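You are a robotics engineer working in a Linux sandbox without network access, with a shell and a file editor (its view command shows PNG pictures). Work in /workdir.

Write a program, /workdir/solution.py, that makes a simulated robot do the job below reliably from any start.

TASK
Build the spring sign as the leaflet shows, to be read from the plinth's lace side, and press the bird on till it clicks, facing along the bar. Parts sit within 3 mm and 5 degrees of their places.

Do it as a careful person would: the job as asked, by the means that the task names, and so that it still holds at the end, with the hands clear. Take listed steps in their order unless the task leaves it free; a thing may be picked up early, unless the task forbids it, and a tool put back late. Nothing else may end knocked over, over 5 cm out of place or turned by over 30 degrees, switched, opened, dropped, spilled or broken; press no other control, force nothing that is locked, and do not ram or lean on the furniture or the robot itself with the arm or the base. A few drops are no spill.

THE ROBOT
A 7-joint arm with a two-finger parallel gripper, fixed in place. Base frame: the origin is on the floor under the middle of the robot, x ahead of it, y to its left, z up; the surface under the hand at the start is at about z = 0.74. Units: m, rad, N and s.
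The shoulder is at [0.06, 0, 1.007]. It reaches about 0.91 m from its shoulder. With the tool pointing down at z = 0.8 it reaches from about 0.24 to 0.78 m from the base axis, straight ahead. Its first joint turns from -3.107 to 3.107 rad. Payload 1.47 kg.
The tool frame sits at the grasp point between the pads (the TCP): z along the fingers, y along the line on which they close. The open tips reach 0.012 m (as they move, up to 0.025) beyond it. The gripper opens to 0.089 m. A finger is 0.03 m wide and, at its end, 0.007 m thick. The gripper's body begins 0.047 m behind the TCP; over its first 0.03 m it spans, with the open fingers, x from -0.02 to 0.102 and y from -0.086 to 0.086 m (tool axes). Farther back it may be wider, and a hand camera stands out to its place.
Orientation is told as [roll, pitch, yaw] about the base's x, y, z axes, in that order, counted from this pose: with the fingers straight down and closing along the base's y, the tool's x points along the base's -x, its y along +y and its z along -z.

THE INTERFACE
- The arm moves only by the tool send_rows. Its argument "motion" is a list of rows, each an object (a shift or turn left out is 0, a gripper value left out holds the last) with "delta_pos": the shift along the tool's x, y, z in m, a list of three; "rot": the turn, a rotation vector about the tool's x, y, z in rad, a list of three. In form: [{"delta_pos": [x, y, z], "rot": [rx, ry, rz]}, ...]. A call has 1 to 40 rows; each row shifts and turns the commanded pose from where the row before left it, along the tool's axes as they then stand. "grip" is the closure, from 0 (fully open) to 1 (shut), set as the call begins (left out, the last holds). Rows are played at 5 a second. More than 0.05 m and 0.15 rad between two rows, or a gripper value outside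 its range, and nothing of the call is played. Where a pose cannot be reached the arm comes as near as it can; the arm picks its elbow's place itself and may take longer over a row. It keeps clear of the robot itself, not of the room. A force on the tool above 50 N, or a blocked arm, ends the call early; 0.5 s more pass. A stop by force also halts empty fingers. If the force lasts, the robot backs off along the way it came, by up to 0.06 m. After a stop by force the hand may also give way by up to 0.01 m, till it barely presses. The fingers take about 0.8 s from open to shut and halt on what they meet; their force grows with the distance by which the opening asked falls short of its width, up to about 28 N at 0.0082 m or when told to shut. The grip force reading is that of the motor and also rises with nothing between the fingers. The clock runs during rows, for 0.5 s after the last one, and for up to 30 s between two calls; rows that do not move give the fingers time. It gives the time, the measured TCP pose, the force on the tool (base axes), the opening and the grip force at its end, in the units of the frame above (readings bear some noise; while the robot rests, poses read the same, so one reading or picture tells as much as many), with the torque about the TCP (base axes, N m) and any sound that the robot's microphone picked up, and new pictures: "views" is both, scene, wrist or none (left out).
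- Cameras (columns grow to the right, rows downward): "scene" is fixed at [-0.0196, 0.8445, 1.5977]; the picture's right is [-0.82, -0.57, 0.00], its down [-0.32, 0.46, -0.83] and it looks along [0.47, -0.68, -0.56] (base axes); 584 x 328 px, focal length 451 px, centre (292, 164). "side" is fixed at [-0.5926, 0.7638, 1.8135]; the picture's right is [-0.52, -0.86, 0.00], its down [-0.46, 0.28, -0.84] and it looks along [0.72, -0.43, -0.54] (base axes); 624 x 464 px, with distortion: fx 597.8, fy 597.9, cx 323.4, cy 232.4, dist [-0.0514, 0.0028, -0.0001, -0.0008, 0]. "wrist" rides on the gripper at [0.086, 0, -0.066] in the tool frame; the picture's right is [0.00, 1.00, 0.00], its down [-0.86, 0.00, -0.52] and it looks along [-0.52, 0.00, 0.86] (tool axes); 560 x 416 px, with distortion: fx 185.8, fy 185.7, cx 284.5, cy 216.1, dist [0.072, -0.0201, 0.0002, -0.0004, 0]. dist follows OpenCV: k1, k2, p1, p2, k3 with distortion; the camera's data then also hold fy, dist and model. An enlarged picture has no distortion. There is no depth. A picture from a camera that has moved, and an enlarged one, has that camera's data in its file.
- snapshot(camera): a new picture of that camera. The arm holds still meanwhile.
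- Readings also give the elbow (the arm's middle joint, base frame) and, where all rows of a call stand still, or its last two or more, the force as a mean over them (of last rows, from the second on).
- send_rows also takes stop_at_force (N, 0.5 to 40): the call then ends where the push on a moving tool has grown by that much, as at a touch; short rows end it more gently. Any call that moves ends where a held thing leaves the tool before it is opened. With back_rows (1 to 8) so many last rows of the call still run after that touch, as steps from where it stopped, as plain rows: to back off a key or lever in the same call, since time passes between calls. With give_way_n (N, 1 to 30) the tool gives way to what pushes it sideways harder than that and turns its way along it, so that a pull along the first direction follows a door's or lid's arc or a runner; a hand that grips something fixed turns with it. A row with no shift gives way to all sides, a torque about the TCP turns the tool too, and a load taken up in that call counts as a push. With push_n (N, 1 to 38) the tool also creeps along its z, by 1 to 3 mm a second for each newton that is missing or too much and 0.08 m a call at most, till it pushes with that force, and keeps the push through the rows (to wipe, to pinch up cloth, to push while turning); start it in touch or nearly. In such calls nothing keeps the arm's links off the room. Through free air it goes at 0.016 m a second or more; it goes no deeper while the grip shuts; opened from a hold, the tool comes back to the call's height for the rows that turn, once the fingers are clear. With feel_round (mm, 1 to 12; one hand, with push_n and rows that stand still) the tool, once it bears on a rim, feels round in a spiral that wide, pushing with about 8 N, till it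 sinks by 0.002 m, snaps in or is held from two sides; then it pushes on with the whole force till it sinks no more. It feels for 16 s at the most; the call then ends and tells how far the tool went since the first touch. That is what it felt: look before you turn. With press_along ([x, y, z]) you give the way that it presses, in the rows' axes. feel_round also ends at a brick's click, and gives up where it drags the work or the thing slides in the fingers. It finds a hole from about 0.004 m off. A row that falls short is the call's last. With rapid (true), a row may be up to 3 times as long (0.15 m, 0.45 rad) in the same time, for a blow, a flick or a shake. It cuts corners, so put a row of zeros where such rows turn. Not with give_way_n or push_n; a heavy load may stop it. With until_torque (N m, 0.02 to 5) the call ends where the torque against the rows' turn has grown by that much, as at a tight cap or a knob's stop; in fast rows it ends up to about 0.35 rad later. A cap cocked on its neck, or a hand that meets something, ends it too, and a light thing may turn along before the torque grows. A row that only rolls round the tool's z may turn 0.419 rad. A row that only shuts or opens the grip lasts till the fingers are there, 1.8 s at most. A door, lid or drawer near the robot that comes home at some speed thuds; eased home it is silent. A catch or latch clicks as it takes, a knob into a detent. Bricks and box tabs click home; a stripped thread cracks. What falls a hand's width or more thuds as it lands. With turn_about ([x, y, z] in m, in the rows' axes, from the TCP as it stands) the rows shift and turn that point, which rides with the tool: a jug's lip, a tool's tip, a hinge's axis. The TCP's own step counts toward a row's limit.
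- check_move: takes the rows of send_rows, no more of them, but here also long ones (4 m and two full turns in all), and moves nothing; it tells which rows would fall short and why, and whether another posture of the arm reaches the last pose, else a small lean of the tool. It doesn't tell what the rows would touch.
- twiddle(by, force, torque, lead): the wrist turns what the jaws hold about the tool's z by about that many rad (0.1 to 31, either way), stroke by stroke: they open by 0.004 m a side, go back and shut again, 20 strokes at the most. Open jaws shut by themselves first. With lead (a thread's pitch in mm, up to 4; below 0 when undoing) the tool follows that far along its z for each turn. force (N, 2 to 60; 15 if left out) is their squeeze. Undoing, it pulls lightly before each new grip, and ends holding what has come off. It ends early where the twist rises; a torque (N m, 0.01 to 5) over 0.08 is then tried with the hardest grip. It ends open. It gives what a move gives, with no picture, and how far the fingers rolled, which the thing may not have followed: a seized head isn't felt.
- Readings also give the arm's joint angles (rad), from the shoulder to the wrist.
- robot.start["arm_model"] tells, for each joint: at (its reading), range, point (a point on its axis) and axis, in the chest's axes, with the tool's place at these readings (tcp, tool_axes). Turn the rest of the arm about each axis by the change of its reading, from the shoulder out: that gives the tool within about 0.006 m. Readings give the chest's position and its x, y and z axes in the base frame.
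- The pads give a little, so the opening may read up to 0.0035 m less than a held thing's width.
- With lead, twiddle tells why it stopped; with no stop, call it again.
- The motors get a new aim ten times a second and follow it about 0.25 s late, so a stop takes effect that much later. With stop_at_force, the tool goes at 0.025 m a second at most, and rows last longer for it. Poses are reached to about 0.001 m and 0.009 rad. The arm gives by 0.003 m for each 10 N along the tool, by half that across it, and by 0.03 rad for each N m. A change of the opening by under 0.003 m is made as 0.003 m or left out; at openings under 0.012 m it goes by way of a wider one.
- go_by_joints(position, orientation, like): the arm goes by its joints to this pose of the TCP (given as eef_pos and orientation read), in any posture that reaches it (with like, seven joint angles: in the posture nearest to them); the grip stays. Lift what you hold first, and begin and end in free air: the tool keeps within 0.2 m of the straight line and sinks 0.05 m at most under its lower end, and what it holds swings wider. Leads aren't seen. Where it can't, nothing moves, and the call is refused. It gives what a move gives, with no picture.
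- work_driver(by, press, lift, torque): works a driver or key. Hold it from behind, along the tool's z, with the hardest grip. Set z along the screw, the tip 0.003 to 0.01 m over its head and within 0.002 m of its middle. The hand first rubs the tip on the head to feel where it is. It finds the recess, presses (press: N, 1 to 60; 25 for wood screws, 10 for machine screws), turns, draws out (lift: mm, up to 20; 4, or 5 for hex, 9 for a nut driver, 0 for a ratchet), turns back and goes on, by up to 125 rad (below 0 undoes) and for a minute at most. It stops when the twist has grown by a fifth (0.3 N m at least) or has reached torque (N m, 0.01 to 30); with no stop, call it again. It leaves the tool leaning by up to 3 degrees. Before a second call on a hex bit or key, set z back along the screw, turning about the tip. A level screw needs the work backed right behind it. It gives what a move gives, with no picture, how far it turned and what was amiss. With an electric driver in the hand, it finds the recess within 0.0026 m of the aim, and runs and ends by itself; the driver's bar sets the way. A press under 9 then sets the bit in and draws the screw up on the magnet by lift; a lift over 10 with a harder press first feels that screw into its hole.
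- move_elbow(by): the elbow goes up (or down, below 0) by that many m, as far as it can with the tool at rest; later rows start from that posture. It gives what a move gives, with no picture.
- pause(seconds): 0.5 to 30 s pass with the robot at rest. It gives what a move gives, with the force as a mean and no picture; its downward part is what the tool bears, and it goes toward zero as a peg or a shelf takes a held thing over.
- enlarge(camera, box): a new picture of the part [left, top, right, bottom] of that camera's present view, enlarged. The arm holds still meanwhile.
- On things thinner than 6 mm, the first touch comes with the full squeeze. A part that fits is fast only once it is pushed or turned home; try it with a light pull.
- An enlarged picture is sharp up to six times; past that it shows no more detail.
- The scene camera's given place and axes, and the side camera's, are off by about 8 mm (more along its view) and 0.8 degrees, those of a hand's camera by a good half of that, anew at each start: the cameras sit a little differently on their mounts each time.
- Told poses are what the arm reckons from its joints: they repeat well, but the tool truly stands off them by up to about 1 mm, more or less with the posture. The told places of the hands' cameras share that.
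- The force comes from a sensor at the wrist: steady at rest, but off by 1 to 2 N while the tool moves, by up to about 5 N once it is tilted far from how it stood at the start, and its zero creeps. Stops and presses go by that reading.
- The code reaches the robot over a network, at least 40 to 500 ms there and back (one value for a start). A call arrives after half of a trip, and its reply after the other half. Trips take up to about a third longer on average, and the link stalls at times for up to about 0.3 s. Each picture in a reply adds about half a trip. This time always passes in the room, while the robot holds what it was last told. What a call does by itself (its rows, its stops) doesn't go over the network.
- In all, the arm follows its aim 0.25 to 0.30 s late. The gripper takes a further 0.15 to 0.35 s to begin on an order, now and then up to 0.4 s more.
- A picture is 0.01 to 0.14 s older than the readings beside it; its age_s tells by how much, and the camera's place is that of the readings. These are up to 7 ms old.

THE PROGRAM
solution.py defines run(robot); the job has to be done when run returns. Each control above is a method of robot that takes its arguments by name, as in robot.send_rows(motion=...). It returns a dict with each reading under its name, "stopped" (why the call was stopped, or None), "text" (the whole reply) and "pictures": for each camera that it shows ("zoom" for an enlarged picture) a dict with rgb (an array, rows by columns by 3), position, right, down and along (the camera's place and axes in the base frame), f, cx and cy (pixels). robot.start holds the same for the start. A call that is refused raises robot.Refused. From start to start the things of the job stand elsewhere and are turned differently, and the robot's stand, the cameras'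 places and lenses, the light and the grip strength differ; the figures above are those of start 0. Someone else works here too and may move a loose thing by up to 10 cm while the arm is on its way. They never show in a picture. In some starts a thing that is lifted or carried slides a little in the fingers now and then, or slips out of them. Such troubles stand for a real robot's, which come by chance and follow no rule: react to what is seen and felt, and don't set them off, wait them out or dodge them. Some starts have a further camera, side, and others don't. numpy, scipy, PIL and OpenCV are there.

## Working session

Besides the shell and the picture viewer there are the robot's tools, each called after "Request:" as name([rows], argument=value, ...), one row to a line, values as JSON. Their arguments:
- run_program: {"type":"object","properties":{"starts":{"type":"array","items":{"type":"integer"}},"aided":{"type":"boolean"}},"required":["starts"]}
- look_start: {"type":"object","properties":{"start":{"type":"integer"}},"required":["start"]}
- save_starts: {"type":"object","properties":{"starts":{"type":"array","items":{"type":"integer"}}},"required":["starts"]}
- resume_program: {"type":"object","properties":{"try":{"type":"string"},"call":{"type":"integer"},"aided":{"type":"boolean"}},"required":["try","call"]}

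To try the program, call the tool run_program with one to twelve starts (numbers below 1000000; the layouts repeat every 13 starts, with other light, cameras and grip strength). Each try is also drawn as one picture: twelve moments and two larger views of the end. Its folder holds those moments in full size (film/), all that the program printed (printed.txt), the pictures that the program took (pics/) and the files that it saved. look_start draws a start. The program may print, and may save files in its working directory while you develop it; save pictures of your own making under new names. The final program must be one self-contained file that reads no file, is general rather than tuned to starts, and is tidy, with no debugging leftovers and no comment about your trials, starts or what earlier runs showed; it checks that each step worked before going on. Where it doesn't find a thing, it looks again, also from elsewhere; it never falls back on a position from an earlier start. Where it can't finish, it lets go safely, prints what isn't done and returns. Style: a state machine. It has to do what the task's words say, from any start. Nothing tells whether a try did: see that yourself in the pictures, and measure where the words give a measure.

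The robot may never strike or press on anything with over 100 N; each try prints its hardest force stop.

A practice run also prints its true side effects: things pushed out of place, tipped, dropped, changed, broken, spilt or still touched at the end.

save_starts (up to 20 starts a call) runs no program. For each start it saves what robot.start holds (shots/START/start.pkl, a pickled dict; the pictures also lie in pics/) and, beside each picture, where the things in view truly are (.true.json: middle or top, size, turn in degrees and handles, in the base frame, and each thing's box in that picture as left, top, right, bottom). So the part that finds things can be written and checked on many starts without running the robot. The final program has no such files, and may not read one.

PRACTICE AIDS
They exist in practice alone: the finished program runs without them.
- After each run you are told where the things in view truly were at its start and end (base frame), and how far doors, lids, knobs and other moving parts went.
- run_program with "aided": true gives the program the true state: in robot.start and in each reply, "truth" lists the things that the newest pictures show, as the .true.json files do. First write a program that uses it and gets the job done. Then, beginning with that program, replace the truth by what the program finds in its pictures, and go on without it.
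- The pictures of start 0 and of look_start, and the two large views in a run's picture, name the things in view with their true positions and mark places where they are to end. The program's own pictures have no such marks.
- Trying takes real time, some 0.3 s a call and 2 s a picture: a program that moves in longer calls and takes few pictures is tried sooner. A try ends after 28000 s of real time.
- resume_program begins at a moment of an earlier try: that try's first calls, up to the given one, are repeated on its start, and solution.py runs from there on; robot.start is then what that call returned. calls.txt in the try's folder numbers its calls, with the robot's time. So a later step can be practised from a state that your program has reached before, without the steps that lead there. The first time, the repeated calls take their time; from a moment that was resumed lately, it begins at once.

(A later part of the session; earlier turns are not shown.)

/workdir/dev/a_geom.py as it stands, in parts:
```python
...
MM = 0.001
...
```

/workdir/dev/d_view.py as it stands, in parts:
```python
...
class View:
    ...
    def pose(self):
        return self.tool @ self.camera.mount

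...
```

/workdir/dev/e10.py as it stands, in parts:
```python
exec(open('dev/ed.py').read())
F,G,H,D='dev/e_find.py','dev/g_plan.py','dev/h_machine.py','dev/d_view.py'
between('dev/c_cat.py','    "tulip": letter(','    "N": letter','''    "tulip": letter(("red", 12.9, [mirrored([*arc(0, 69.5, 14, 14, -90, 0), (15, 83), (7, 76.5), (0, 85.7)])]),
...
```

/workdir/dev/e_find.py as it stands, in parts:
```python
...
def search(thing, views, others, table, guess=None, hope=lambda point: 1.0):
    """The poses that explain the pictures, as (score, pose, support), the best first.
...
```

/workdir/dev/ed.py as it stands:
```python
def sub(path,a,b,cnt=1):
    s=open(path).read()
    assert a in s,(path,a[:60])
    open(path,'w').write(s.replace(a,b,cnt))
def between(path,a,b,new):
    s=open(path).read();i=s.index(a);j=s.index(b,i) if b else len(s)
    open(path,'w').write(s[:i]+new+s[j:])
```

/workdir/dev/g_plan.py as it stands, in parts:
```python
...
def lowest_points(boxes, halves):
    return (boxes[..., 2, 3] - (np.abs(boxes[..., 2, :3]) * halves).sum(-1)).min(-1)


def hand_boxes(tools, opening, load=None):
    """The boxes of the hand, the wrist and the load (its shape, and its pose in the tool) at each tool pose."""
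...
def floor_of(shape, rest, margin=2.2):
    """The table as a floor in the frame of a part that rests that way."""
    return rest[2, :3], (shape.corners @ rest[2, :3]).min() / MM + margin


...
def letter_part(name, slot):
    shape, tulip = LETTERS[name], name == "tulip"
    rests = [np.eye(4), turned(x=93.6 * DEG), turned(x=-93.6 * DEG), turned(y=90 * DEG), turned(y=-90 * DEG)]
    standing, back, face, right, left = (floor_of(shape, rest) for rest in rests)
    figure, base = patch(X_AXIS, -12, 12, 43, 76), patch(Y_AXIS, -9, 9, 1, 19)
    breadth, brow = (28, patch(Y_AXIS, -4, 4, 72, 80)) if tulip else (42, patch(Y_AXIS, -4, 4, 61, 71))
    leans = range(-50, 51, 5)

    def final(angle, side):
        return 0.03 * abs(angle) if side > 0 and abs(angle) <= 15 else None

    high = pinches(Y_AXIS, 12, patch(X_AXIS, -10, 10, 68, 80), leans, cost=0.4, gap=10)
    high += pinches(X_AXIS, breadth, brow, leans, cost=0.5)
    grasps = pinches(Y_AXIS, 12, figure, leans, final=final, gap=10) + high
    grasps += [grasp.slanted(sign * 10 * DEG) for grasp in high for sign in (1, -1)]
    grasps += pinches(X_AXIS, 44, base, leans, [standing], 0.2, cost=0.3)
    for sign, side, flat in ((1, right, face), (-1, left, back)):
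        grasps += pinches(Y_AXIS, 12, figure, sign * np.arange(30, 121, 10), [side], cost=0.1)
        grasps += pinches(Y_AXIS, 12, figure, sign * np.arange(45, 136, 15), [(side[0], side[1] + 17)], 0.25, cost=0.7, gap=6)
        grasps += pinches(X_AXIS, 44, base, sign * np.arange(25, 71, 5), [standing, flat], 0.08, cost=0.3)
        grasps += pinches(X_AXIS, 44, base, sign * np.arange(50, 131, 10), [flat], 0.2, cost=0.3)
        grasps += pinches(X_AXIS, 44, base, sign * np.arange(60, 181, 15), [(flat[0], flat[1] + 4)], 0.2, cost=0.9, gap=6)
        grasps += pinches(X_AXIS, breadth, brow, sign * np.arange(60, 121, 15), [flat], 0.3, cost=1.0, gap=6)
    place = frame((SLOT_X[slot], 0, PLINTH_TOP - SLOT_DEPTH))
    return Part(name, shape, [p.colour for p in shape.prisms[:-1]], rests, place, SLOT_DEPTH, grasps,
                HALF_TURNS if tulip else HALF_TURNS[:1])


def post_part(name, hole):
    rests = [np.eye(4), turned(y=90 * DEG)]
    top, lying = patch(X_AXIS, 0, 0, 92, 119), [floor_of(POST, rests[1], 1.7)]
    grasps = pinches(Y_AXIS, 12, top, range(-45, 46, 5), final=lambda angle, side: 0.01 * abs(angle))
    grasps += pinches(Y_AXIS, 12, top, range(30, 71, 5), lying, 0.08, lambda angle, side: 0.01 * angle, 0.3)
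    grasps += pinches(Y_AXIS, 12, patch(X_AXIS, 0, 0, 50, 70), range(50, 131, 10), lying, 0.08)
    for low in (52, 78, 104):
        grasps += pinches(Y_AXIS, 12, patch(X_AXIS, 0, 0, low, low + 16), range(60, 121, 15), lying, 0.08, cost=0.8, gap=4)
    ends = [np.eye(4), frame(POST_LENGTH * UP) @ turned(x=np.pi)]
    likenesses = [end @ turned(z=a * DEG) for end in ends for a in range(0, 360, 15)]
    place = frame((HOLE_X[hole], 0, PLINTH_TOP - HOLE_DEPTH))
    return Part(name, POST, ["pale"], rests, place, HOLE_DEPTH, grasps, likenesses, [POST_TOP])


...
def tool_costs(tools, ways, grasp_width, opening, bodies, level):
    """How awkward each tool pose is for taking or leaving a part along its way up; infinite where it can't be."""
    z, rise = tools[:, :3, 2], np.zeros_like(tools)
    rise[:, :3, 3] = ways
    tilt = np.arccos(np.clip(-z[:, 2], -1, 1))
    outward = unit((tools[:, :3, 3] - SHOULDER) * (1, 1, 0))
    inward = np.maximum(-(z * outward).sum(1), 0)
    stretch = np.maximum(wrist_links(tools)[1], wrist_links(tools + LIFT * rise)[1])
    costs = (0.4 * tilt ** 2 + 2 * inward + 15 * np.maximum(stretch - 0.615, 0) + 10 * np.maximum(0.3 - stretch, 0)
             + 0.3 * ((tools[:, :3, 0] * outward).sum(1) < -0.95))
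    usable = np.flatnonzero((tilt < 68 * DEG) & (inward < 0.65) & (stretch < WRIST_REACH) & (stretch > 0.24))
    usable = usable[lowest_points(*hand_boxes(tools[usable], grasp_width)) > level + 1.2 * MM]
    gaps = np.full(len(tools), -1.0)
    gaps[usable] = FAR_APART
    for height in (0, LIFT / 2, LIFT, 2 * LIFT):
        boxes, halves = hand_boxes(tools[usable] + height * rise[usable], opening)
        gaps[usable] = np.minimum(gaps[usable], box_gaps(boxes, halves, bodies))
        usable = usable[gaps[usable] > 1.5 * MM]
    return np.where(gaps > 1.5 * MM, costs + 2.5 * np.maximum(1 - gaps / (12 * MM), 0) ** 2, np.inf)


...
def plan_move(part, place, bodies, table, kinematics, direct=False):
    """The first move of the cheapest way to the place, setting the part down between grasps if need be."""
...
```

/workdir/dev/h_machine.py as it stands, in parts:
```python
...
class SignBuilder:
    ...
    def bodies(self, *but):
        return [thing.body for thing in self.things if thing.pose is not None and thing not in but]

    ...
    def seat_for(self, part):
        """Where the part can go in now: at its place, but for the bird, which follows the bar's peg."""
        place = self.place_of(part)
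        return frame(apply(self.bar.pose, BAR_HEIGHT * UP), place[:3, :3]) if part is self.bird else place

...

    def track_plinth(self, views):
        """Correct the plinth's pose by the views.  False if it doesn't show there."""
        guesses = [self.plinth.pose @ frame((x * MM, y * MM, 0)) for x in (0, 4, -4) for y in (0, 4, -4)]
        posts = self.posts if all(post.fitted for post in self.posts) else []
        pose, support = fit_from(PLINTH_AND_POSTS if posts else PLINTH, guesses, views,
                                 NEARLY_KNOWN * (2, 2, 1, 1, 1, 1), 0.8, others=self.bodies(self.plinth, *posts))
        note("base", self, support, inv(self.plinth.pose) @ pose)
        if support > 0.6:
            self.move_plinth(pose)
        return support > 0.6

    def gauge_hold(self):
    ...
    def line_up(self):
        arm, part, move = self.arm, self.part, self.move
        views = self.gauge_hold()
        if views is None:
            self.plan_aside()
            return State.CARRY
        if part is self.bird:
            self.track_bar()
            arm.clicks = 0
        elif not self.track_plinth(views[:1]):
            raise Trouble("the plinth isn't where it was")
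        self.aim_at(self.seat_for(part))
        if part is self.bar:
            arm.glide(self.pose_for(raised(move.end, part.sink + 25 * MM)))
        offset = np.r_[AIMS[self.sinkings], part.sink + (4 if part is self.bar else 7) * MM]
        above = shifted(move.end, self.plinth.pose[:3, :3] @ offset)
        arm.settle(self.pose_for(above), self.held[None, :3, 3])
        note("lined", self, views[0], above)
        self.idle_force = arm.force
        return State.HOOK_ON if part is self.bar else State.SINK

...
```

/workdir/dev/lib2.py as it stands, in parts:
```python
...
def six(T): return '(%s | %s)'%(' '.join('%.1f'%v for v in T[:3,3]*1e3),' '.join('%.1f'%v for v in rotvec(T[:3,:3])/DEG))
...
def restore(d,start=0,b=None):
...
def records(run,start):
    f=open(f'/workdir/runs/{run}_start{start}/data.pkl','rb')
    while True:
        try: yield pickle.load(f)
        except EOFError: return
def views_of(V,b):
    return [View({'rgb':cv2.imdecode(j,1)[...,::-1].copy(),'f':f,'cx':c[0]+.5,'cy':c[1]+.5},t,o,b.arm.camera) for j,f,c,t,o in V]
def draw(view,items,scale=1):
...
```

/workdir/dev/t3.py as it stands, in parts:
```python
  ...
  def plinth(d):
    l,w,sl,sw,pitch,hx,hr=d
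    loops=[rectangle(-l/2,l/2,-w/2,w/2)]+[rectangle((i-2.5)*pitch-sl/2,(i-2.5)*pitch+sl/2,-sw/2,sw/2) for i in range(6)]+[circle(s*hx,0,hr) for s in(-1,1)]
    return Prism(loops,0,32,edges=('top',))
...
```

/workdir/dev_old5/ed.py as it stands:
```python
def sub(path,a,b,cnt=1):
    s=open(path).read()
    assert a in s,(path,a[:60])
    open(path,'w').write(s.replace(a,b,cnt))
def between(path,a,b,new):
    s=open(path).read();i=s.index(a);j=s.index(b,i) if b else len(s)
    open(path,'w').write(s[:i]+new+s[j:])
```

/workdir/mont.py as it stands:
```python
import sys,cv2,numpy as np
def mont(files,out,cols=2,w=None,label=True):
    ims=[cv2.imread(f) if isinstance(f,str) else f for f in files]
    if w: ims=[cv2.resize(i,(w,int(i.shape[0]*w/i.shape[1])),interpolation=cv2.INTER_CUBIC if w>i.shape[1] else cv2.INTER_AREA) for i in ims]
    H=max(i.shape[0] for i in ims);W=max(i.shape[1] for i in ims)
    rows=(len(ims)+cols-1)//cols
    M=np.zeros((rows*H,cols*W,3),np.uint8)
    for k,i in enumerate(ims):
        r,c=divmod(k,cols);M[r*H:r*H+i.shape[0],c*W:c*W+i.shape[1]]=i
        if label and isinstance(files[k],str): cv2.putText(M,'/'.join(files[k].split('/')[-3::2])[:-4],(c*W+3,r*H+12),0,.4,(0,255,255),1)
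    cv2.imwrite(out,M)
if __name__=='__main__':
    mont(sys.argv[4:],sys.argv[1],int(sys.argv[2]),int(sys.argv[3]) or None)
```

```bash
cd /workdir && python3 mont.py v/a.jpg 3 520 runs/033_start58/d093* runs/033_start59/d089* runs/033_start62/d063* && ./nt 033 58 '' 170 | awk '{c=substr($2,2)+0} c>=425 && c<=560' | grep -v -e hover -e ' hold ' | head -50
```

```text
936 c432 base right post: 0.80 (0.7 -0.1 -0.1 | 0 0 0.1)
964 c439 unwound right post: [-0.  -0.7  0.   2.6  0.   0.6 -0. ]
966 c441 located right post: lead 0.49 (573.9 263.3 744.6 | 60.5 38.2 6.5) #83 #84
999 c441 planned right post: w12 final True cost 2.7 tilt 63>45 end (667.1 -149.6 756.3 | -0.1 -0.1 71.1)
1009 c450 closed right post: w 12.1 err (0.1 -0.5 0 | -0.4 -0.1 0.1) F [-0.7 -1.1 -0.7] q [ 0.6  0.9  0.2  1.6 -1.3  1.4  2.5]
1059 c458 sunk right post: off (3.0 0.4 0.3 | 0.3 -0.1 0.2) F [-1.  -1.2  0. ] touch12 
1064 c465 located right post: lead 0.38 (640.2 172.2 782.7 | -111.9 55.7 79.6) #88 #89
1064 c465 planned right post: w12 final True cost 2.7 tilt 53>55 end (667.1 -149.6 756.3 | -0.1 -0.1 71.1)
1068 c476 closed right post: w 12.1 err (0.3 0 -0.2 | 0 0.2 0) F [-0.6 -1.2 -0.6] q [ 0.5  0.8  0.4  1.7 -1.3  1.4  2.5]
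1088 c482 base right post: 0.60 (-0.7 2.0 -0.4 | 0 0.1 0)
1090 c488 lined right post: off (0.2 -0.2 -0.4 | 0.2 0.2 -0.1)
1091 c489 sunk right post: off (0.5 -0.5 16.1 | 0.1 0.2 -0.2) F [0.5 0.4 0.4] touch5  
1092 c490 felt right post: off (0.9 -1.9 15.9 | -0.2 -0.4 0.1) F [-0.1  0.3  7. ]  
1102 c495 base right post: 0.41 (0.6 0.8 -0.2 | 0 0 -0.4)
1102 c495 trouble right post: LINE_UP the plinth isn't where it was at (660.2 -174.9 904.5 | -75.9 105.0 39.7) from (661.1 -171.6 897.5 | -75.3 105.2 39.8) w 11.7
1104 c499 aside right post: (580.0 -340.0 746.0 | -69.3 69.3 69.3)
1108 c504 sunk right post: off (1.7 -0.4 0 | -0.2 0.1 -0.3) F [-0.8 -0.5  0.3] touch12 
1117 c517 base right post: 0.78 (0.9 -2.2 0.4 | 0 0 0)
1127 c521 located right post: lead 0.80 (579.7 -220.5 746.0 | 69.1 69.4 -69.1) #96 #97
1136 c521 planned right post: w12 final True cost 2.5 tilt 39>50 end (667.2 -149.8 756.2 | -0.1 -0.1 71.2)
1143 c530 closed right post: w 11.7 err (0 0.2 0.4 | 0 0 0.2) F [-0.7 -1.1 -0.1] q [-0.3  0.6  0.1  1.9 -1.1  0.8 -0.9]
1148 c536 base right post: 1.00 (-0.1 1.0 -0.3 | 0 0 -0.2)
1149 c539 lined right post: off (-0.5 0.1 -0.5 | -0.1 0 0)
1149 c540 sunk right post: off (1.0 -0.9 -0.1 | -0.2 -0.2 0) F [0.5 0.1 0.8] touch9  
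1153 c547 base right post: 0.82 (0 -1.9 0.4 | 0.1 0 0.1)
1153 c547 verified right post: sup 0.92 off (0 0.2 0.1 | -0.2 -0.1 0) #101 #102
1155 c551 base bar: 0.87 (0.2 1.3 -0.3 | 0 -0.1 -0.1)
1156 c551 verified S: sup 0.77 off (0.4 0.4 -1.2 | -0.4 0.1 -0.1)
1156 c551 verified P: sup 0.87 off (-0.1 0.4 -0.4 | -0.2 0.5 0.4)
1157 c551 verified R: sup 0.76 off (0.6 0.2 0.2 | -0.6 -0.5 0.3)
1157 c551 verified tulip: sup 0.82 off (0 0.6 -0.4 | -0.6 -0.8 -0.7)
1158 c551 verified N: sup 0.78 off (-0.6 0.5 -0.6 | -0.5 0.7 1.1)
1159 c551 verified G: sup 0.82 off (0.7 0.7 -1.2 | -0.6 0 -1.6)
1159 c551 verified left post: sup 0.88 off (0.7 -0.1 0.5 | -0.2 0.2 0)
1159 c551 verified right post: sup 0.92 off (-0.1 0.1 0.2 | 0.2 -0.6 0)
1163 c555 located bar: lead 0.39 (704.5 66.3 740.0 | 0 0 115.0) #103 #104
1163 c555 planned bar: w22 final True cost 0.3 tilt 0>0 end (636.7 4.3 861.8 | 0.1 -0.2 -79.0)
```

View /workdir/v/a.jpg

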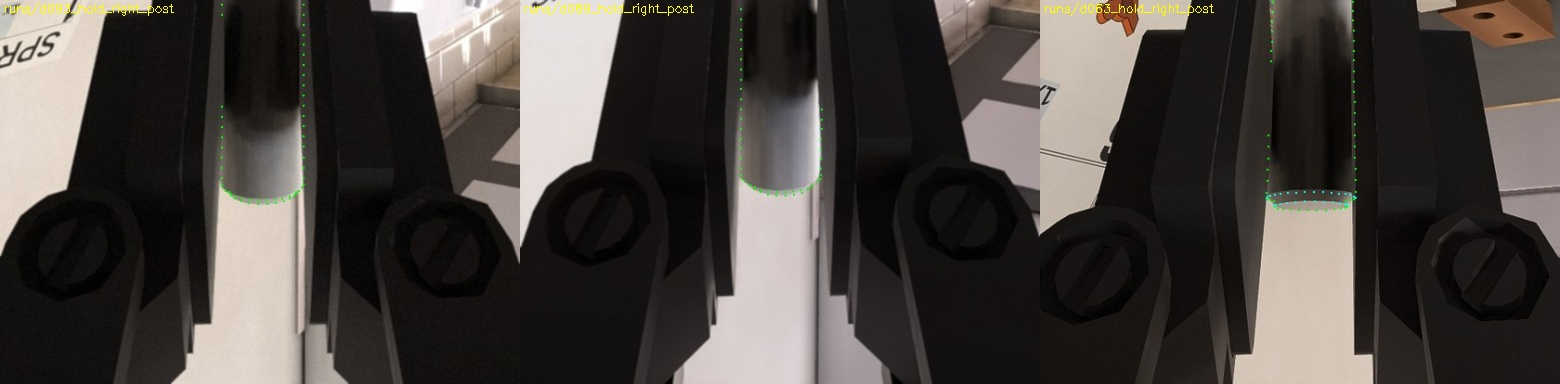

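```bash
cd /workdir && cat > dev/t40.py <<'E'
exec(open('dev/lib2.py').read())
fs=[]
for st,c in ((58,482),(58,495),(59,488),(62,307),(58,536)):
    for k,cc,V,x,d in records('033',st):
        if k=='hold' and cc==c:
            b=restore(d,st);vs=views_of(V,b);cv2.imwrite(f'v/p{st}_{c}.jpg',draw(vs[0],[b.plinth.body]));fs.append(f'v/p{st}_{c}.jpg')
            print(st,c,'camera z',vs[0].pose[:3,3],'tool x',vs[0].tool[:3,0])
import os;os.system('python3 mont.py v/a.jpg 3 520 '+' '.join(fs))
E
python3 dev/t40.py
```

```text
58 482 camera z [ 0.63 -0.27  0.87] tool x [-0.17 -0.54 -0.82]
58 495 camera z [ 0.63 -0.27  0.87] tool x [-0.18 -0.54 -0.82]
59 488 camera z [ 0.62 -0.27  0.86] tool x [-0.15 -0.47 -0.87]
62 307 camera z [ 0.62 -0.27  0.93] tool x [-0.29 -0.81 -0.51]
58 536 camera z [ 0.66 -0.17  1.02] tool x [0.21 0.61 0.76]
```

View /workdir/v/a.jpg

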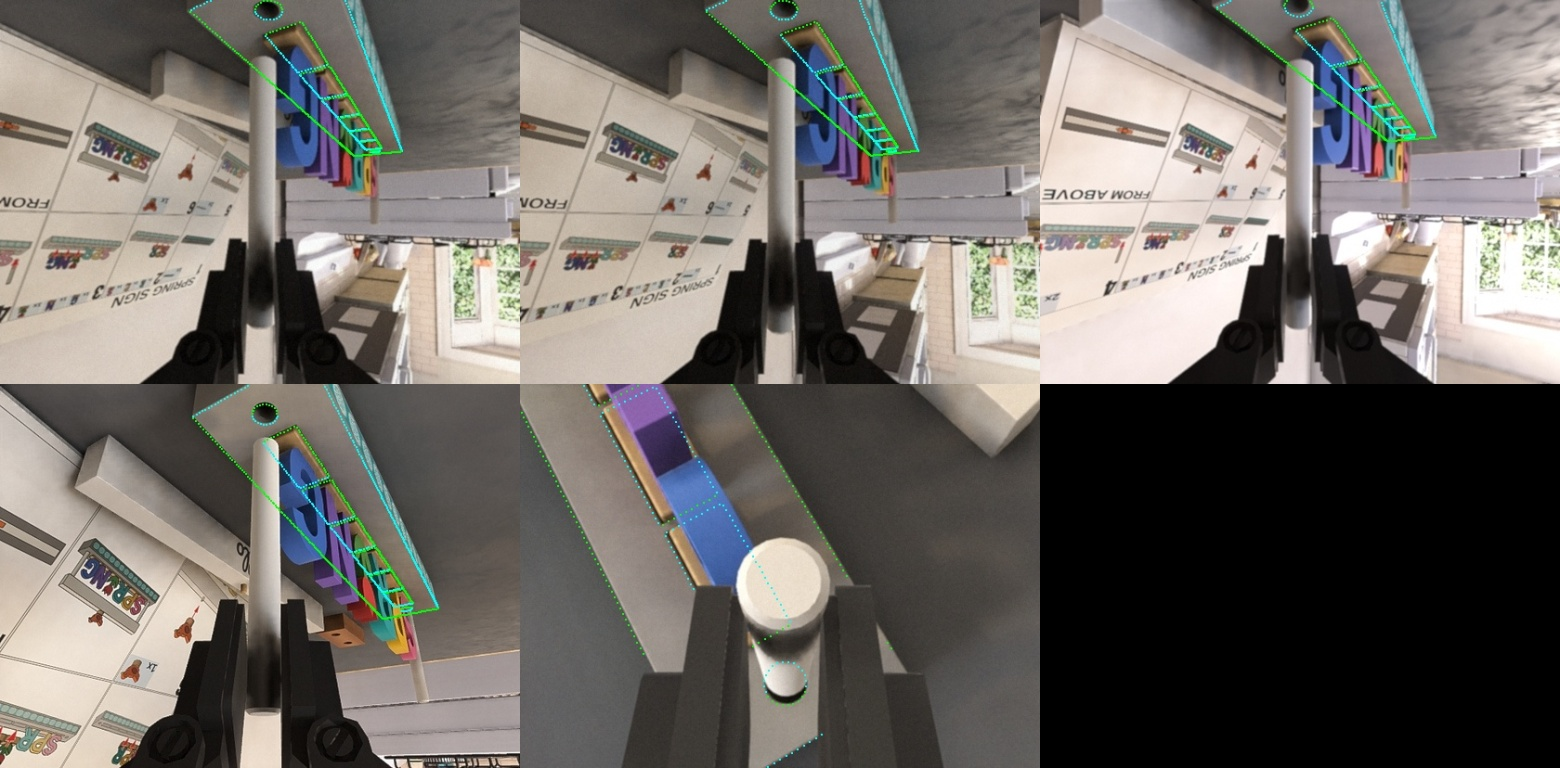

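```bash
cd /workdir && cp -r dev dev_old6 && python3 - <<'E'
exec(open('dev/ed.py').read())
g='dev/g_plan.py';h='dev/h_machine.py'
sub(g,"    standing, back, face, right, left = (floor_of(shape, rest) for rest in rests)\n",
"    standing, back, face, right, left = (floor_of(shape, rest, margin) for rest, margin in zip(rests, (2.2, 2.2, 2.2, 4.5, 4.5)))\n")
sub(g,"[(side[0], side[1] + 17)]","[(side[0], side[1] + 15)]")
sub(g,"lying, 0.08, lambda angle, side: 0.01 * angle, 0.3)","lying, 0.08, lambda angle, side: 0.01 * angle + 0.6 * (side < 0), 0.3)")
sub(g,"""    usable = usable[lowest_points(*hand_boxes(tools[usable], grasp_width)) > level + 1.2 * MM]
""","""    over_table = lowest_points(*hand_boxes(tools[usable], grasp_width)) - level
    costs[usable] += 1.5 * (over_table < 1.2 * MM)
    usable = usable[over_table > 0.3 * MM]
""")
sub(h,'''    def track_plinth(self, views):
        """Correct the plinth's pose by the views.  False if it doesn't show there."""''','''    def track_plinth(self, views, least=0.6):
        """Correct the plinth's pose by the views, if they show it well.  False if it has less than that support."""''')
sub(h,"        return support > 0.6\n","        return support > least\n")
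sub(h,"elif not self.track_plinth(views[:1]):","elif not self.track_plinth(views[:1], 0.35):")
E
cat > dev/t39.py <<'E'
exec(open('dev/lib2.py').read())
S=pickle.load(open('runs/033_start56/states.pkl','rb'))
for c in (134,157,253,274,297):
    b=restore(S[c][1],56);p=b.part;K=b.arm.kinematics;bodies=b.bodies(p)
    m=plan_move(p,b.seat_for(p),bodies,b.table,K)
    print(c,m.grasp.width,m.final,six(m.end),'low %.1f'%((lowest_points(*hand_boxes([p.pose@m.grasp.entry],m.grasp.width))[0]-b.level)/MM))
E
python3 dev/t39.py; ./nt 033 59 '' 150 | awk '{c=substr($2,2)+0} c>=540 && c<=640' | grep -v -e hover -e ' hold ' -e verified | head -30;  ./nt 033 60 '' 150 | awk '{c=substr($2,2)+0} c>=268 && c<=345' | grep -v -e hover -e ' hold ' -e verified | head -30
```

```text
134 0.012 False (480.0 -160.0 739.5 | 0.0 0.0 60.0) low 2.7
157 0.012 False (460.0 -220.0 739.5 | 0.0 0.0 30.0) low 2.8
253 0.012 False (420.0 -300.0 739.5 | 0.0 0.0 30.0) low 3.0
274 0.012 False (420.0 -300.0 739.5 | 0.0 0.0 30.0) low 2.9
297 0.012 False (420.0 -300.0 739.5 | 0.0 0.0 30.0) low 3.4
1117 c542 base bar: 0.80 (0.9 1.9 -0.1 | 0 0 -0.2)
1122 c546 located bar: lead 0.43 (726.9 -5.3 740.8 | -0.1 0.1 -78.6) #99 #100
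1122 c546 planned bar: w22 final True cost 0 tilt 0>0 end (636.6 4.9 863.2 | 0.1 0 -78.7)
1128 c558 closed bar: w 22.0 err (0 -0.2 -0.2 | -0.2 0.1 -0.1) F [ 0.1 -0.8 -1. ] q [ 0.   0.9 -0.   1.3  0.   1.  -1.8]
1134 c564 base bar: 0.77 (0.3 -1.1 0 | 0 0 -0.4)
1137 c566 lined bar: off (-0.3 0.3 -0.3 | 0.1 -0.2 -0.3)
1139 c571 sunk bar: off (-0.1 0.9 10.7 | 0.2 -0.7 -0.3) F [ 0.  -0.9  0.5]  
1142 c575 base bar: 0.79 (-0.3 -0.2 0.1 | 0 0 0)
1144 c577 lined bar: off (-0.2 0.5 -0.2 | 0 0.1 -0.2)
1145 c581 sunk bar: off (-0.6 0.3 11.7 | 0.1 -0.4 -0.1) F [ 0.  -0.5 -0.2]  
1149 c585 base bar: 0.77 (0.1 -0.1 0.1 | 0 0 -0.1)
1150 c587 lined bar: off (-0.2 -0.4 -0.1 | 0 -0.2 0.4)
1152 c591 sunk bar: off (0.5 -0.1 12.5 | 0.1 0.2 0.4) F [-0.3 -0.7 -0.3]  
1155 c595 base bar: 0.76 (-0.4 0.3 0.1 | 0 0 0.2)
1158 c599 lined bar: off (0.2 -0.4 -0.6 | -0.2 0.3 -0.2)
1159 c603 sunk bar: off (-0.9 0.2 12.3 | -0.1 -0.4 -0.2) F [ 0.  -0.9  0.2]  
1162 c607 base bar: 0.82 (0.1 -0.3 0 | 0 0 0)
1164 c611 lined bar: off (-0.3 -0.4 0.2 | -0.4 0.1 0.1)
1168 c618 sunk bar: off (-0.6 1.5 -0.6 | 0.1 0 0.1) F [-0.3 -0.7 -0.4] touch5  
1174 c625 base bar: 0.79 (0.3 1.3 0 | 0 0 0.2)
1178 c629 located bird: lead 0.66 (814.1 -202.3 753.5 | 94.3 -34.9 -29.6) #110 #111
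1181 c629 planned bird: w44 final False cost 10.7 tilt 20>19 end (647.9 -303.2 753.5 | 75.9 -75.9 -64.8)
1185 c636 closed bird: w 45.1 err (0.3 0.6 -0.4 | -0.1 0 0.1) F [ 0.  -0.8  1.1] q [-0.1  1.2 -0.4  0.8  0.2  0.8  0.4]
666 c271 located right post: lead 1.00 (687.7 293.3 746.3 | -0.2 0.2 -81.9) #60 #61
670 c271 planned right post: w12 final True cost 0.3 tilt 4>5 end (666.9 -147.4 756.6 | 0.1 0 -79.1)
678 c284 closed right post: w 11.9 err (-0.5 0.5 0.4 | 0.2 0.1 0) F [ 0.6  0.  -0.6] q [ 0.4  0.8  0.   1.1 -0.   1.1  0.3]
687 c290 base right post: 0.99 (0.4 1.2 0 | 0 0 -0.1)
689 c292 lined right post: off (-0.1 0.5 0.4 | 0.1 0.2 -0.2)
690 c293 sunk right post: off (-0.4 0.3 16.0 | 0 0.3 -0.1) F [ 0.3  0.3 -0.2] touch5  
691 c294 felt right post: off (0 1.2 15.6 | 0 0.3 -0.1) F [-1.9  0.7  7.8]  
708 c299 base right post: 0.98 (-0.6 -0.4 0 | 0 0 0.1)
709 c302 lined right post: off (-0.4 -0.3 0.3 | -0.1 -0.1 -0.1)
710 c303 sunk right post: off (0.5 0.4 14.8 | -0.1 -0.1 -0.1) F [ 0.5  0.3 -0.4] touch5  
711 c304 felt right post: off (0.5 1.1 14.7 | 0 -0.1 -0.1) F [-1.2  0.9  7.6]  
726 c309 base right post: 1.00 (-1.0 -0.2 -0.1 | 0 0 0)
729 c314 lined right post: off (0.7 0.3 0 | -0.1 -0.2 0.4)
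729 c315 sunk right post: off (1.9 0.5 14.2 | -0.1 -0.2 0.3) F [ 0.5  0.3 -0.4] touch4  
730 c316 felt right post: off (1.9 0.9 14.1 | 0.1 -0.2 0.4) F [-1.1  0.4  8.7]  
744 c321 base right post: 0.99 (0.7 -0.2 -0.2 | 0 0 0)
746 c324 lined right post: off (-0.1 0.1 0.3 | -0.2 0 0.2)
747 c325 sunk right post: off (-1.3 -0.1 -1.2 | -0.2 0 0.2) F [ 0.9  0.1 -0.3] touch8  
753 c332 base right post: 0.51 (0 0.9 -0.4 | 0 0 -0.2)
756 c336 base bar: 0.89 (0.7 -0.3 0 | 0 0 0)
767 c340 located bar: lead 0.50 (751.5 -51.3 740.4 | -0.2 0.3 -84.7) #70 #71
768 c340 planned bar: w22 final True cost 0.1 tilt 0>0 end (637.4 6.6 862.4 | 0.1 0.1 -79.1)
```

```bash
cd /workdir && ./nt 033 60 '' 330 | awk '{c=substr($2,2)+0} c>=284 && c<=332' | grep -e felt -e ' hold ' -e verified; ./nt 033 60 'calibr' 200; cat > dev/t41.py <<'E'
import re,glob,collections,sys
# how often a line-up needed more than one go
for run in sys.argv[1:]:
  for f in sorted(glob.glob(f'runs/{run}_start*/notes.txt')):
    n=collections.Counter(re.search(r' lined (.*?):',l)[1] for l in open(f) if ' lined ' in l)
    print(f.split('/')[1],{k:v for k,v in n.items() if v>1})
E
ls runs | cut -c1-3 | sort -u | tr '\n' ' '; python3 dev/t41.py 033 028
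```

```text
682 c287 hold right post: sup 0.88 w 11.9 d (-0.1 -0.4 -0.6 | -0.3 0.1 0) #63
687 c290 hold right post: sup 0.93 w 11.9 d (0 0.4 -0.1 | 0.1 0 0) #64
691 c294 felt right post: off (0 1.2 15.6 | 0 0.3 -0.1) F [-1.9  0.7  7.8]  
708 c299 hold right post: sup 0.94 w 11.9 d (0.2 0.4 0.9 | 0.1 0 0) #65
711 c304 felt right post: off (0.5 1.1 14.7 | 0 -0.1 -0.1) F [-1.2  0.9  7.6]  
726 c309 hold right post: sup 0.93 w 11.5 d (0.3 0 0.4 | -0.1 -0.1 0) #66
730 c316 felt right post: off (1.9 0.9 14.1 | 0.1 -0.2 0.4) F [-1.1  0.4  8.7]  
744 c321 hold right post: sup 0.93 w 11.5 d (0.1 0.1 1.4 | 0 0 0) #67
753 c332 verified right post: sup 0.88 off (0 -0.2 0.2 | -0.1 0 0) #68 #69
 33 c22 calibrated : sup 0.96 lace [np.float64(0.9921171171171171), None] plinth (636.9 5.3 740.3 | 0 0 -79.0)
002 003 004 005 006 007 008 009 010 011 012 013 014 015 016 017 018 019 020 021 022 023 024 025 026 027 028 029 030 031 032 033 033_start56 {}
033_start57 {}
033_start58 {'right post': 2}
033_start59 {'bar': 5}
033_start60 {'right post': 4}
033_start61 {'bird': 4}
033_start62 {}
033_start63 {}
028_start48 {}
028_start49 {}
028_start50 {'bar': 4, 'bird': 2}
028_start51 {}
028_start52 {}
028_start53 {}
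028_start54 {}
028_start55 {'bird': 2}
```

```bash
cd /workdir && grep -h ' felt ' runs/033_start60/notes.txt | grep went | cut -c1-420; echo; grep -h ' felt ' runs/0{1[5-9],2*,33}_start*/notes.txt | grep went | sed -e 's/.*felt \([^:]*\): off (\([^|]*\)|.*\[\(.*\)/\1 \2 \3/' | cut -c1-200 | head -20; ./nt 033 61 'bird' 170 | grep -v -e hover -e pic | tail -32
```

```text
531 c172 felt tulip: off (-0.3 -0.1 -0.3 | 1.0 -0.0 -0.4) F [0.2 0.  0.4] stopped in row 5: it sank and bears agai ['the tool went since the first touch: [-0.0016, -0.0001, -0.0144]']
614 c226 felt G: off (-0.8 -2.7 -0.0 | 0.7 -1.4 1.0) F [ 0.7 -4.7  7.6]  ['the tool went since the first touch: [-0.0042, 0.0022, -0.0001]']
703 c295 felt right post: off (-0.7 1.0 13.9 | 0.8 -0.5 -0.5) F [ 1.  -0.7  7.3]  ['the tool went since the first touch: [-0.0022, 0.0017, -0.0018]']
723 c305 felt right post: off (-1.2 0.9 13.1 | 0.7 -0.4 -0.8) F [ 0.4 -0.7  7.7]  ['the tool went since the first touch: [-0.0017, 0.0017, -0.0015]']
740 c317 felt right post: off (4.2 0.7 13.2 | 0.6 -0.3 -0.9) F [2.6 0.5 6.2]  ['the tool went since the first touch: [-0.001, -0.0025, -0.0009]']

right post 0.9 0.1 -3.8  -0.002, 0.0003, -0.001]']
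right post 1.8 2.6 12.8  -0.0012, -0.0027, -0.0012]']
right post -0.1 0.1 -1.9  0.0028, -0.0007, -0.0164]']
P -0.4 -0.1 -0.1  -0.0003, -0.0003, -0.0148]']
R 0.1 0.1 0.2  -0.0004, -0.0003, -0.0148]']
G 0.8 -0.2 -0.5  -0.0002, -0.0001, -0.0145]']
left post 0.2 -0.0 -0.1  0.0007, 0.0004, -0.0149]']
P 0.0 -3.5 -0.4  -0.0052, -0.0013, 0.0001]']
tulip 0.2 -0.1 0.6  0.0, 0.0, -0.0146]']
G 0.6 -0.0 0.3  0.0006, -0.0006, -0.0143]']
S -0.3 -4.0 -0.3  -0.0049, -0.0009, -0.0003]']
P -0.3 -0.5 0.0  -0.0008, -0.0001, -0.0148]']
R 0.3 -2.7 -0.0  -0.0051, -0.0015, 0.0001]']
N -1.4 -0.3 -0.1  -0.0012, 0.0008, -0.0149]']
G -0.2 -0.0 -0.3  -0.0006, -0.0003, -0.0145]']
left post -1.5 0.7 -0.2  -0.0007, -0.0008, -0.0152]']
right post 2.0 0.6 -0.9  -0.0015, -0.0025, -0.0013]']
S -0.7 -0.7 -0.4  -0.0007, 0.0012, -0.0149]']
N -0.6 -0.5 -0.9  -0.0013, 0.0005, -0.0151]']
left post -0.8 0.3 0.5  -0.0005, -0.0005, -0.0155]']
964 c630 planned bird: w12 final True cost 0 tilt 0>0 end (636.8 6.8 899.3 | 0 -0.2 -78.9)
969 c640 closed bird: w 12.0 err (0.5 0.2 -0.4 | -0.1 -0.2 0) F [0.4 1.2 0.1] q [-0.2  0.4 -0.2  2.2  0.1  0.6 -0.5]
972 c642 hold bird: sup 0.83 w 12.0 d (-2.5 0.2 -2.2 | 0.2 4.3 0.2) #117
977 c644 hold bird: sup 0.93 w 12.0 d (1.9 -0.1 2.0 | 0 -4.0 0) #118
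979 c646 bar bird: 0.97 (0.5 0.5 0.9 | 0 0 0.5)
980 c647 lined bird: off (-0.2 0.1 0.1 | 0.2 0 -0.2)
981 c648 sunk bird: off (0.1 -0.2 7.4 | 0.2 0 -0.2) F [0.9 0.9 0.9] touch4  
983 c649 felt bird: off (0.2 1.5 7.1 | 0.6 0 -0.2) F [0.5 0.7 8.1]  
985 c652 hold bird: sup 0.98 w 12.0 d (0 0 0 | 0 -0.1 0) #120
987 c654 bar bird: 0.96 (0.4 0 -0.5 | 0 0 -0.4)
988 c656 lined bird: off (0.5 -0.3 0.3 | -0.3 -0.2 -0.2)
989 c657 sunk bird: off (0.4 0.1 7.7 | -0.3 -0.1 -0.2) F [0.8 1.1 0.8] touch4  
990 c658 felt bird: off (0.8 2.2 7.6 | 0.1 -0.2 -0.2) F [0.8 1.2 7.6]  
993 c661 hold bird: sup 0.98 w 12.0 d (-0.1 0 -0.2 | 0 -0.1 0) #122
995 c663 bar bird: 0.97 (-0.2 -0.2 0.6 | 0 0 0)
996 c664 lined bird: off (-0.2 0.1 -0.6 | 0.1 -0.1 -0.2)
997 c665 sunk bird: off (1.1 0.8 7.0 | 0.1 -0.1 -0.2) F [0.7 1.1 0.6] touch5  
998 c666 felt bird: off (1.1 1.7 6.6 | 0.5 -0.1 -0.2) F [0.6 1.1 7.6]  
1001 c669 hold bird: sup 0.99 w 12.0 d (-0.1 0 0.1 | 0 0 0) #124
1002 c671 bar bird: 0.94 (0.1 -0.4 0.1 | 0 0 0)
1004 c673 lined bird: off (-0.3 -0.3 0.1 | 0 0.2 -0.2)
1006 c674 sunk bird: off (-1.8 0.3 -0.8 | 0.4 0.2 -0.2) F [0.8 1.1 1.4] touch7  
1006 c675 pushed bird: off (0 0.1 -0.9 | 0 0 -0.2) F [0.6 1.3 4.3]  
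1007 c676 pushed bird: off (0.7 0.6 -1.0 | 0.1 0.2 0.3) F [0.6 1.2 7.9]  
1008 c677 pushed bird: off (-0.5 0.8 -1.1 | 0 0 0) F [ 0.2  0.9 11.8]  
1009 c678 pushed bird: off (0.1 0.8 -1.2 | 0.3 -0.1 0.1) F [ 0.4  1.5 15.8]  
1010 c679 pushed bird: off (0.1 1.2 -1.4 | 0.1 -0.1 0.2) F [ 0.8  1.6 18.8]  
1011 c680 pushed bird: off (0.4 0.7 -2.2 | 0.3 0 -0.2) F [ 0.5  1.2 21.2]  ['heard: snap']
1017 c687 eased bird: off (0.5 -1.1 -1.9 | -0.3 0 0) F [0.7 1.  0.6]  
1024 c694 base bird: 0.79 (-0.1 0.4 -0.5 | 0 0 0)
1024 c694 verified bird: sup 0.91 off (0.6 0.1 -0.4 | 0.4 -0.3 0.1) #126 #127
1030 c698 verified bird: sup 0.89 off (0.3 -0.6 0.4 | 0.4 -0.6 0)
```

```bash
cd /workdir && cat dev/a_geom.py dev/b_solid.py dev/c_cat.py
```

```text
"""Builds the spring sign: letters, posts, bar and bird, guided by the wrist camera.

Every thing is known by its shape.  The camera's mount is measured on the plinth,
each part is found afresh just before it is taken, and it is measured again in the
fingers over its place.  Parts that lie, or stand too far off, are first set down
nearer and upright.  SignBuilder, at the end of the file, is the state machine.
"""
from contextlib import suppress
from enum import Enum
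from functools import cached_property, lru_cache
from itertools import product

import cv2
import numpy as np
from scipy.spatial.transform import Rotation

MM = 0.001
DEG = np.pi / 180
X_AXIS, Y_AXIS, UP = np.eye(3)


# ---------------------------------------------------------------- geometry

def unit(v):
    v = np.asarray(v, float)
    return v / (np.linalg.norm(v, axis=-1, keepdims=True) + 1e-12)


def rot(v):
    return cv2.Rodrigues(np.array(v, float))[0]


def rotvec(R):
    return Rotation.from_matrix(R).as_rotvec()


def wrap(a):
    return (a + np.pi) % (2 * np.pi) - np.pi


def frame(p=(0, 0, 0), R=None):
    T = np.eye(4)
    T[:3, 3] = p
    if R is not None:
        T[:3, :3] = R
    return T


def flat_frame(x, y, z, yaw):
    return frame((x, y, z), rot((0, 0, yaw)))


def turned(x=0.0, y=0.0, z=0.0):
    return frame(R=rot((x, y, z)))


def nudge(six):
    """The frame of a small shift and turn."""
    return frame(six[:3], rot(six[3:6]))


def inv(T):
    return frame(-T[:3, :3].T @ T[:3, 3], T[:3, :3].T)


def apply(T, X):
    return np.asarray(X) @ T[:3, :3].T + T[:3, 3]


def shifted(T, d):
    return frame(T[:3, 3] + d, T[:3, :3])


def raised(T, height):
    return shifted(T, height * UP)


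def yaw_of(T):
    return np.arctan2(T[1, 0], T[0, 0])


def lean_of(T):
    return np.arccos(np.clip(T[2, 2], -1, 1))


def apart(A, B):
    """Distance and angle between two frames."""
    return np.linalg.norm(A[:3, 3] - B[:3, 3]), np.linalg.norm(rotvec(A[:3, :3].T @ B[:3, :3]))


def blend(A, B, s):
    w = rotvec(A[:3, :3].T @ B[:3, :3])
    return frame(A[:3, 3] + s * (B[:3, 3] - A[:3, 3]), A[:3, :3] @ rot(s * w))


# ---------------------------------------------------------------- shapes

def rectangle(x0, x1, y0, y1):
    return np.array([[x0, y0], [x1, y0], [x1, y1], [x0, y1]], float)


def arc(x, y, rx, ry, first, last, n=40):
    a = np.linspace(first, last, n) * DEG
    return np.c_[x + rx * np.cos(a), y + ry * np.sin(a)]


def circle(x, y, radius, n=24):
    return arc(x, y, radius, radius, 0, 360, n + 1)[:-1]


def stroke(x, y, rx, ry, first, last):
    """A letter's curved stroke, 12 mm wide."""
    return np.vstack([arc(x, y, rx + 6, ry + 6, first, last), arc(x, y, rx - 6, ry - 6, last, first)])


def mirrored(half):
    return np.vstack([half, np.multiply(half, (-1, 1))[::-1]])


def merged(polygons, floor):
    """Outline and holes of several polygons together (mm), cut off below the floor."""
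    scale, offset = 20, np.array([50, 0])
    sheet = np.zeros((100 * scale, 100 * scale), np.uint8)
    for polygon in polygons:
        cv2.fillPoly(sheet, [np.int32(np.round((polygon + offset) * scale))], 1)
    sheet[:floor * scale] = 0
    loops = sorted(cv2.findContours(sheet, cv2.RETR_LIST, cv2.CHAIN_APPROX_NONE)[0], key=len, reverse=True)
    return [cv2.approxPolyDP(loop, 3, True)[:, 0] / scale - offset for loop in loops if len(loop) > 5 * scale]


def in_loops(P, A, B):
    """Which 2-D points lie inside the outline made of the segments A to B."""
    y = P[:, 1:2]
    x = A[:, 0] + (y - A[:, 1]) * (B[:, 0] - A[:, 0]) / (B[:, 1] - A[:, 1] + 1e-15)
    return (((A[:, 1] > y) != (B[:, 1] > y)) & (P[:, :1] < x)).sum(1) % 2 == 1


class Prism:
    """An outline with holes (mm), drawn out from lo to hi along the z of its axes."""

    def __init__(self, loops, lo, hi, colour=None, axes=np.eye(4), edges=("top", "side", "bottom")):
        self.colour, self.axes, self.edges = colour, axes, edges
        self.lo, self.hi = lo * MM, hi * MM
        self.loops = []
        for i, loop in enumerate(loops):
            loop = np.reshape(loop, (-1, 2)) * MM
            area = cv2.contourArea(loop.astype(np.float32), True)
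            self.loops.append(loop if (area > 0) == (i == 0) else loop[::-1])
        self.A = np.vstack(self.loops)
        self.B = np.vstack([np.roll(loop, -1, 0) for loop in self.loops])
        self.splits = np.cumsum([len(loop) for loop in self.loops])[:-1]
        normals = unit((self.B - self.A)[:, ::-1] * (1, -1))
        before = np.vstack([np.roll(n, 1, 0) for n in np.split(normals, self.splits)])
        self.normals, self.normals_before = normals @ axes[:3, :2].T, before @ axes[:3, :2].T
        self.walls = np.stack([self.lifted(self.A, self.lo), self.lifted(self.B, self.lo),
                               self.lifted(self.B, self.hi), self.lifted(self.A, self.hi)], 1)
        low, high = np.r_[self.A.min(0), self.lo], np.r_[self.A.max(0), self.hi]
        self.box, self.half = axes @ frame((low + high) / 2), (high - low) / 2

    def lifted(self, P, z):
        return apply(self.axes, np.c_[P, np.full(len(P), z)])

    def edge_list(self):
        """Rows of (start, end, normal on one side, normal on the other) for each edge."""
        a, b, c, d = self.walls.transpose(1, 0, 2)
        cap = np.tile(self.axes[:3, 2], (len(a), 1))
        kinds = {"top": (d, c, self.normals, cap), "bottom": (a, b, self.normals, -cap),
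                 "side": (a, d, self.normals, self.normals_before)}
        return [row for kind in self.edges for row in np.stack(kinds[kind], 1)]

    def hides(self, X, eye):
        """Which of the points the prism hides from the eye."""
        back = inv(self.axes)
        P, eye = apply(back, X), apply(back, eye)
        D = eye - P + 1e-12
        E = self.B - self.A
        wx, wy = self.A[:, 0] - P[:, :1], self.A[:, 1] - P[:, 1:2]
        det = D[:, :1] * E[:, 1] - D[:, 1:2] * E[:, 0] + 1e-18
        t = (wx * E[:, 1] - wy * E[:, 0]) / det
        s = (wx * D[:, 1:2] - wy * D[:, :1]) / det
        z = P[:, 2:] + t * D[:, 2:]
        hit = ((t > 0) & (t < 1) & (s >= 0) & (s <= 1) & (z > self.lo) & (z < self.hi)).any(1)
        t = (np.where(D[:, 2] > 0, self.hi, self.lo) - P[:, 2]) / D[:, 2]
        return hit | ((t > 0) & (t < 1) & in_loops(P[:, :2] + t[:, None] * D[:, :2], self.A, self.B))


def block(x0, x1, y0, y1, z0, z1, colour=None, **more):
    return Prism([rectangle(x0, x1, y0, y1)], z0, z1, colour, **more)


def plate(polygons, floor, thickness, colour):
    """An upright cut-out figure, drawn in the part's x and z."""
    return Prism(merged(polygons, floor), -thickness / 2, thickness / 2, colour, turned(x=90 * DEG))


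class Shape:
    """A rigid thing made of prisms."""

    def __init__(self, prisms, spacing=1.5):
        self.prisms, self.spacing = prisms, spacing * MM
        self.corners = np.vstack([p.walls[:, k] for p in prisms for k in (0, 3)])
        self.lo, self.hi = self.corners.min(0), self.corners.max(0)
        self.middle = (self.lo + self.hi) / 2
        self.radius = np.linalg.norm(self.corners - self.middle, axis=1).max()
        self.boxes = np.array([p.box for p in prisms])
        self.halves = np.array([p.half for p in prisms])

    def box_corners(self, margin=0.0):
        return np.array(list(product(*zip(self.lo - margin, self.hi + margin))))

    def lowest(self, pose):
        return apply(pose, self.corners)[:, 2].min()

    @cached_property
    def hull(self):
        """The same thing with its holes filled."""
        return Shape([Prism([p.loops[0] / MM], p.lo / MM, p.hi / MM, p.colour, p.axes) for p in self.prisms])

    @cached_property
    def edges(self):
        """Points strung along the edges, with their tangents and the normals on either side."""
        rows = []
        for prism in self.prisms:
            for a, b, n1, n2 in prism.edge_list():
                n = max(1, round(np.linalg.norm(b - a) / self.spacing))
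                rows += [(a + (b - a) * (i + 0.5) / n, unit(b - a), n1, n2) for i in range(n)]
        return np.transpose(rows, (1, 0, 2))

    def hides(self, X, eye):
        hit = np.zeros(len(X), bool)
        D = eye - X
        s = np.clip(((self.middle - X) * D).sum(1) / (D * D).sum(1), 0, 1)
        near = np.linalg.norm(X + s[:, None] * D - self.middle, axis=1) < self.radius
        if near.any():
            for prism in self.prisms:
                hit[near] |= prism.hides(X[near], eye)
        return hit

    def edges_seen(self, eye):
        """The edge points that show from the eye, their tangents, and which of them are outline."""
        X, tangent, n1, n2 = self.edges
        f1, f2 = ((eye - X) * n1).sum(1) > 0, ((eye - X) * n2).sum(1) > 0
        i = np.flatnonzero((f1 != f2) | (f1 & ((n1 * n2).sum(1) < 0.8)))
        i = i[~self.hides(X[i] + 0.15 * MM * (n1[i] + n2[i]), eye)]
        return X[i], tangent[i], f1[i] != f2[i]


# ---------------------------------------------------------------- the kit (mm)
# A part's frame lies at the middle of its foot, x in the reading direction, z up.

SLOT_X = [(i - 2.5) * 48 * MM for i in range(6)]
HOLE_X = [-157 * MM, 157 * MM]
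PLINTH_TOP = 32 * MM
SLOT_DEPTH = 16 * MM
HOLE_DEPTH = 16 * MM
POST_LENGTH = 120 * MM
BAR_HEIGHT = 36 * MM
BAR_HOLE_DEPTH = 14 * MM
PEG_HEIGHT = 9 * MM

PLINTH = Shape([Prism([rectangle(-175, 175, -33, 33)]
                      + [rectangle(x / MM - 22.5, x / MM + 22.5, -10.5, 10.5) for x in SLOT_X]
                      + [circle(x / MM, 0, 6.4) for x in HOLE_X], 0, 32, edges=("top",))], 2)
PLINTH_AND_POSTS = Shape(PLINTH.prisms + [Prism([circle(x / MM, 0, 6, 32)], 32, 135) for x in HOLE_X], 2)
HOLDER = Shape([block(-45, 45, -22, 22, 0, 24, "brown")])
HOLDER_SEATS = [frame((x * MM, 0, 6 * MM)) for x in (-25, 25)]
POST_TOP = Shape([Prism([circle(0, 0, 5)], 119.8, 120, edges=("top",))])
POST = Shape([Prism([circle(0, 0, 6, 32)], 1, 119, "pale"), Prism([circle(0, 0, 5)], 0, 0.2, edges=("bottom",)),
              *POST_TOP.prisms])
PEG = Shape([Prism([circle(0, 0, 3)], 36.2, 43, "wood"), Prism([circle(0, 0, 2)], 44.8, 45, "wood", edges=("top",))])
BEAM = Shape([block(-172, 172, -11, 11, 0, 35.5, "white")])
BAR = Shape(BEAM.prisms + PEG.prisms, 2)
LEAFLET = Shape([block(-210, 210, 0, 4, 0, 320, "white", axes=turned(x=-35 * DEG))], 6)
BIRD = Shape([plate([arc(0, 23, 17, 12, 0, 360), circle(13, 36, 8.5),
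                     np.array([(-11.4, 32), (-28, 39.5), (-25, 27.5), (-16.7, 22.5)])], 12, 12, "orange"),
              plate([np.array([(20.5, 33), (27, 36), (20.5, 39)])], 12, 6, "yellow"),
              Prism([circle(0, 0, 11, 32)], 0, 12, "wood")], 1)


def letter(*figures):
    return Shape([plate(polygons, 20, thickness, colour) for colour, thickness, polygons in figures]
                 + [block(-22, 22, -10, 10, 0, 20, "wood")])


STEM = rectangle(-21, -9, 20, 83.5)
BOWL = [STEM, rectangle(-21, 0, 71.5, 83.5), rectangle(-21, 0, 41.5, 53.5), stroke(0, 62.5, 15, 15, -90, 90)]
LETTERS = {
    "S": letter(("pink", 12, [stroke(0, 64, 15, 13.5, 17, 270), stroke(0, 37, 15, 13.5, 90, -163)])),
    "P": letter(("yellow", 12, BOWL)),
    "R": letter(("teal", 12, BOWL + [np.array([(-5, 44), (7.7, 20), (20.8, 20), (8, 44)])])),
    "tulip": letter(("red", 12.9, [mirrored([*arc(0, 69.5, 14, 14, -90, 0), (15, 83), (7, 76.5), (0, 85.7)])]),
                    ("green", 12, [mirrored([(6.3, 20), (13.2, 26.5), (19, 36.2), (19.6, 50.1), (11, 43.5),
                                             (4, 34), (4, 58)])])),
    "N": letter(("purple", 12, [STEM, rectangle(9, 21, 20, 83.5),
                                np.array([(-21, 83.5), (-9.3, 83.5), (20.6, 20), (8.8, 20)])])),
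    "G": letter(("blue", 12, [stroke(0, 62.5, 15, 15, 14, 180), rectangle(-21, -9, 38.5, 62.5),
                              stroke(0, 38.5, 15, 15, 180, 360), rectangle(9, 21, 38.5, 52.5),
                              rectangle(0.6, 21, 40.5, 52.5)])),
}


# ---------------------------------------------------------------- the hand (tool frame, mm)

FULL_OPENING = 88.7 * MM


def tip_of(opening):
    """How far the finger tips reach beyond the TCP."""
    return np.sqrt((55 * MM) ** 2 - (opening / 2 - 9 * MM) ** 2) - 29.7 * MM


@lru_cache(None)
def hand_of_width(w):
    tip, half = tip_of(w * MM) / MM, w / 2
    finger = [(16, half, half + 7, tip - 41, tip), (9, half, half + 13.5, tip - 41, tip - 8),
              (15, half + 1, half + 18, tip - 62, tip - 40), (6.5, half + 1, half + 33, tip - 70, tip - 48),
              (6.5, half + 1, 50 + 0.41 * w, -95, -38 - 0.22 * w)]
    fingers = [block(-x, x, s * y0, s * y1, z0, z1) for x, y0, y1, z0, z1 in finger for s in (-1, 1)]
    body = [block(-22, 22, -51, 51, -70, -47), block(-30, 30, -51, 51, -95, -70),
            block(-38, 38, -51, 51, -125, -95), block(-57, -33, -17, 17, -128, -82),
            block(70, 110, -14, 14, -104, -62), block(30, 90, -14, 14, -135, -95),
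            block(-46, 46, -52, 52, -290, -122)]
    return Shape(fingers + body), Shape(fingers + [block(-24, 24, -53, 53, -70, -46)])


def hand_shape(opening):
    return hand_of_width(round(opening / MM))[0]


def hand_in_view(opening):
    return hand_of_width(round(opening / MM))[1]
```

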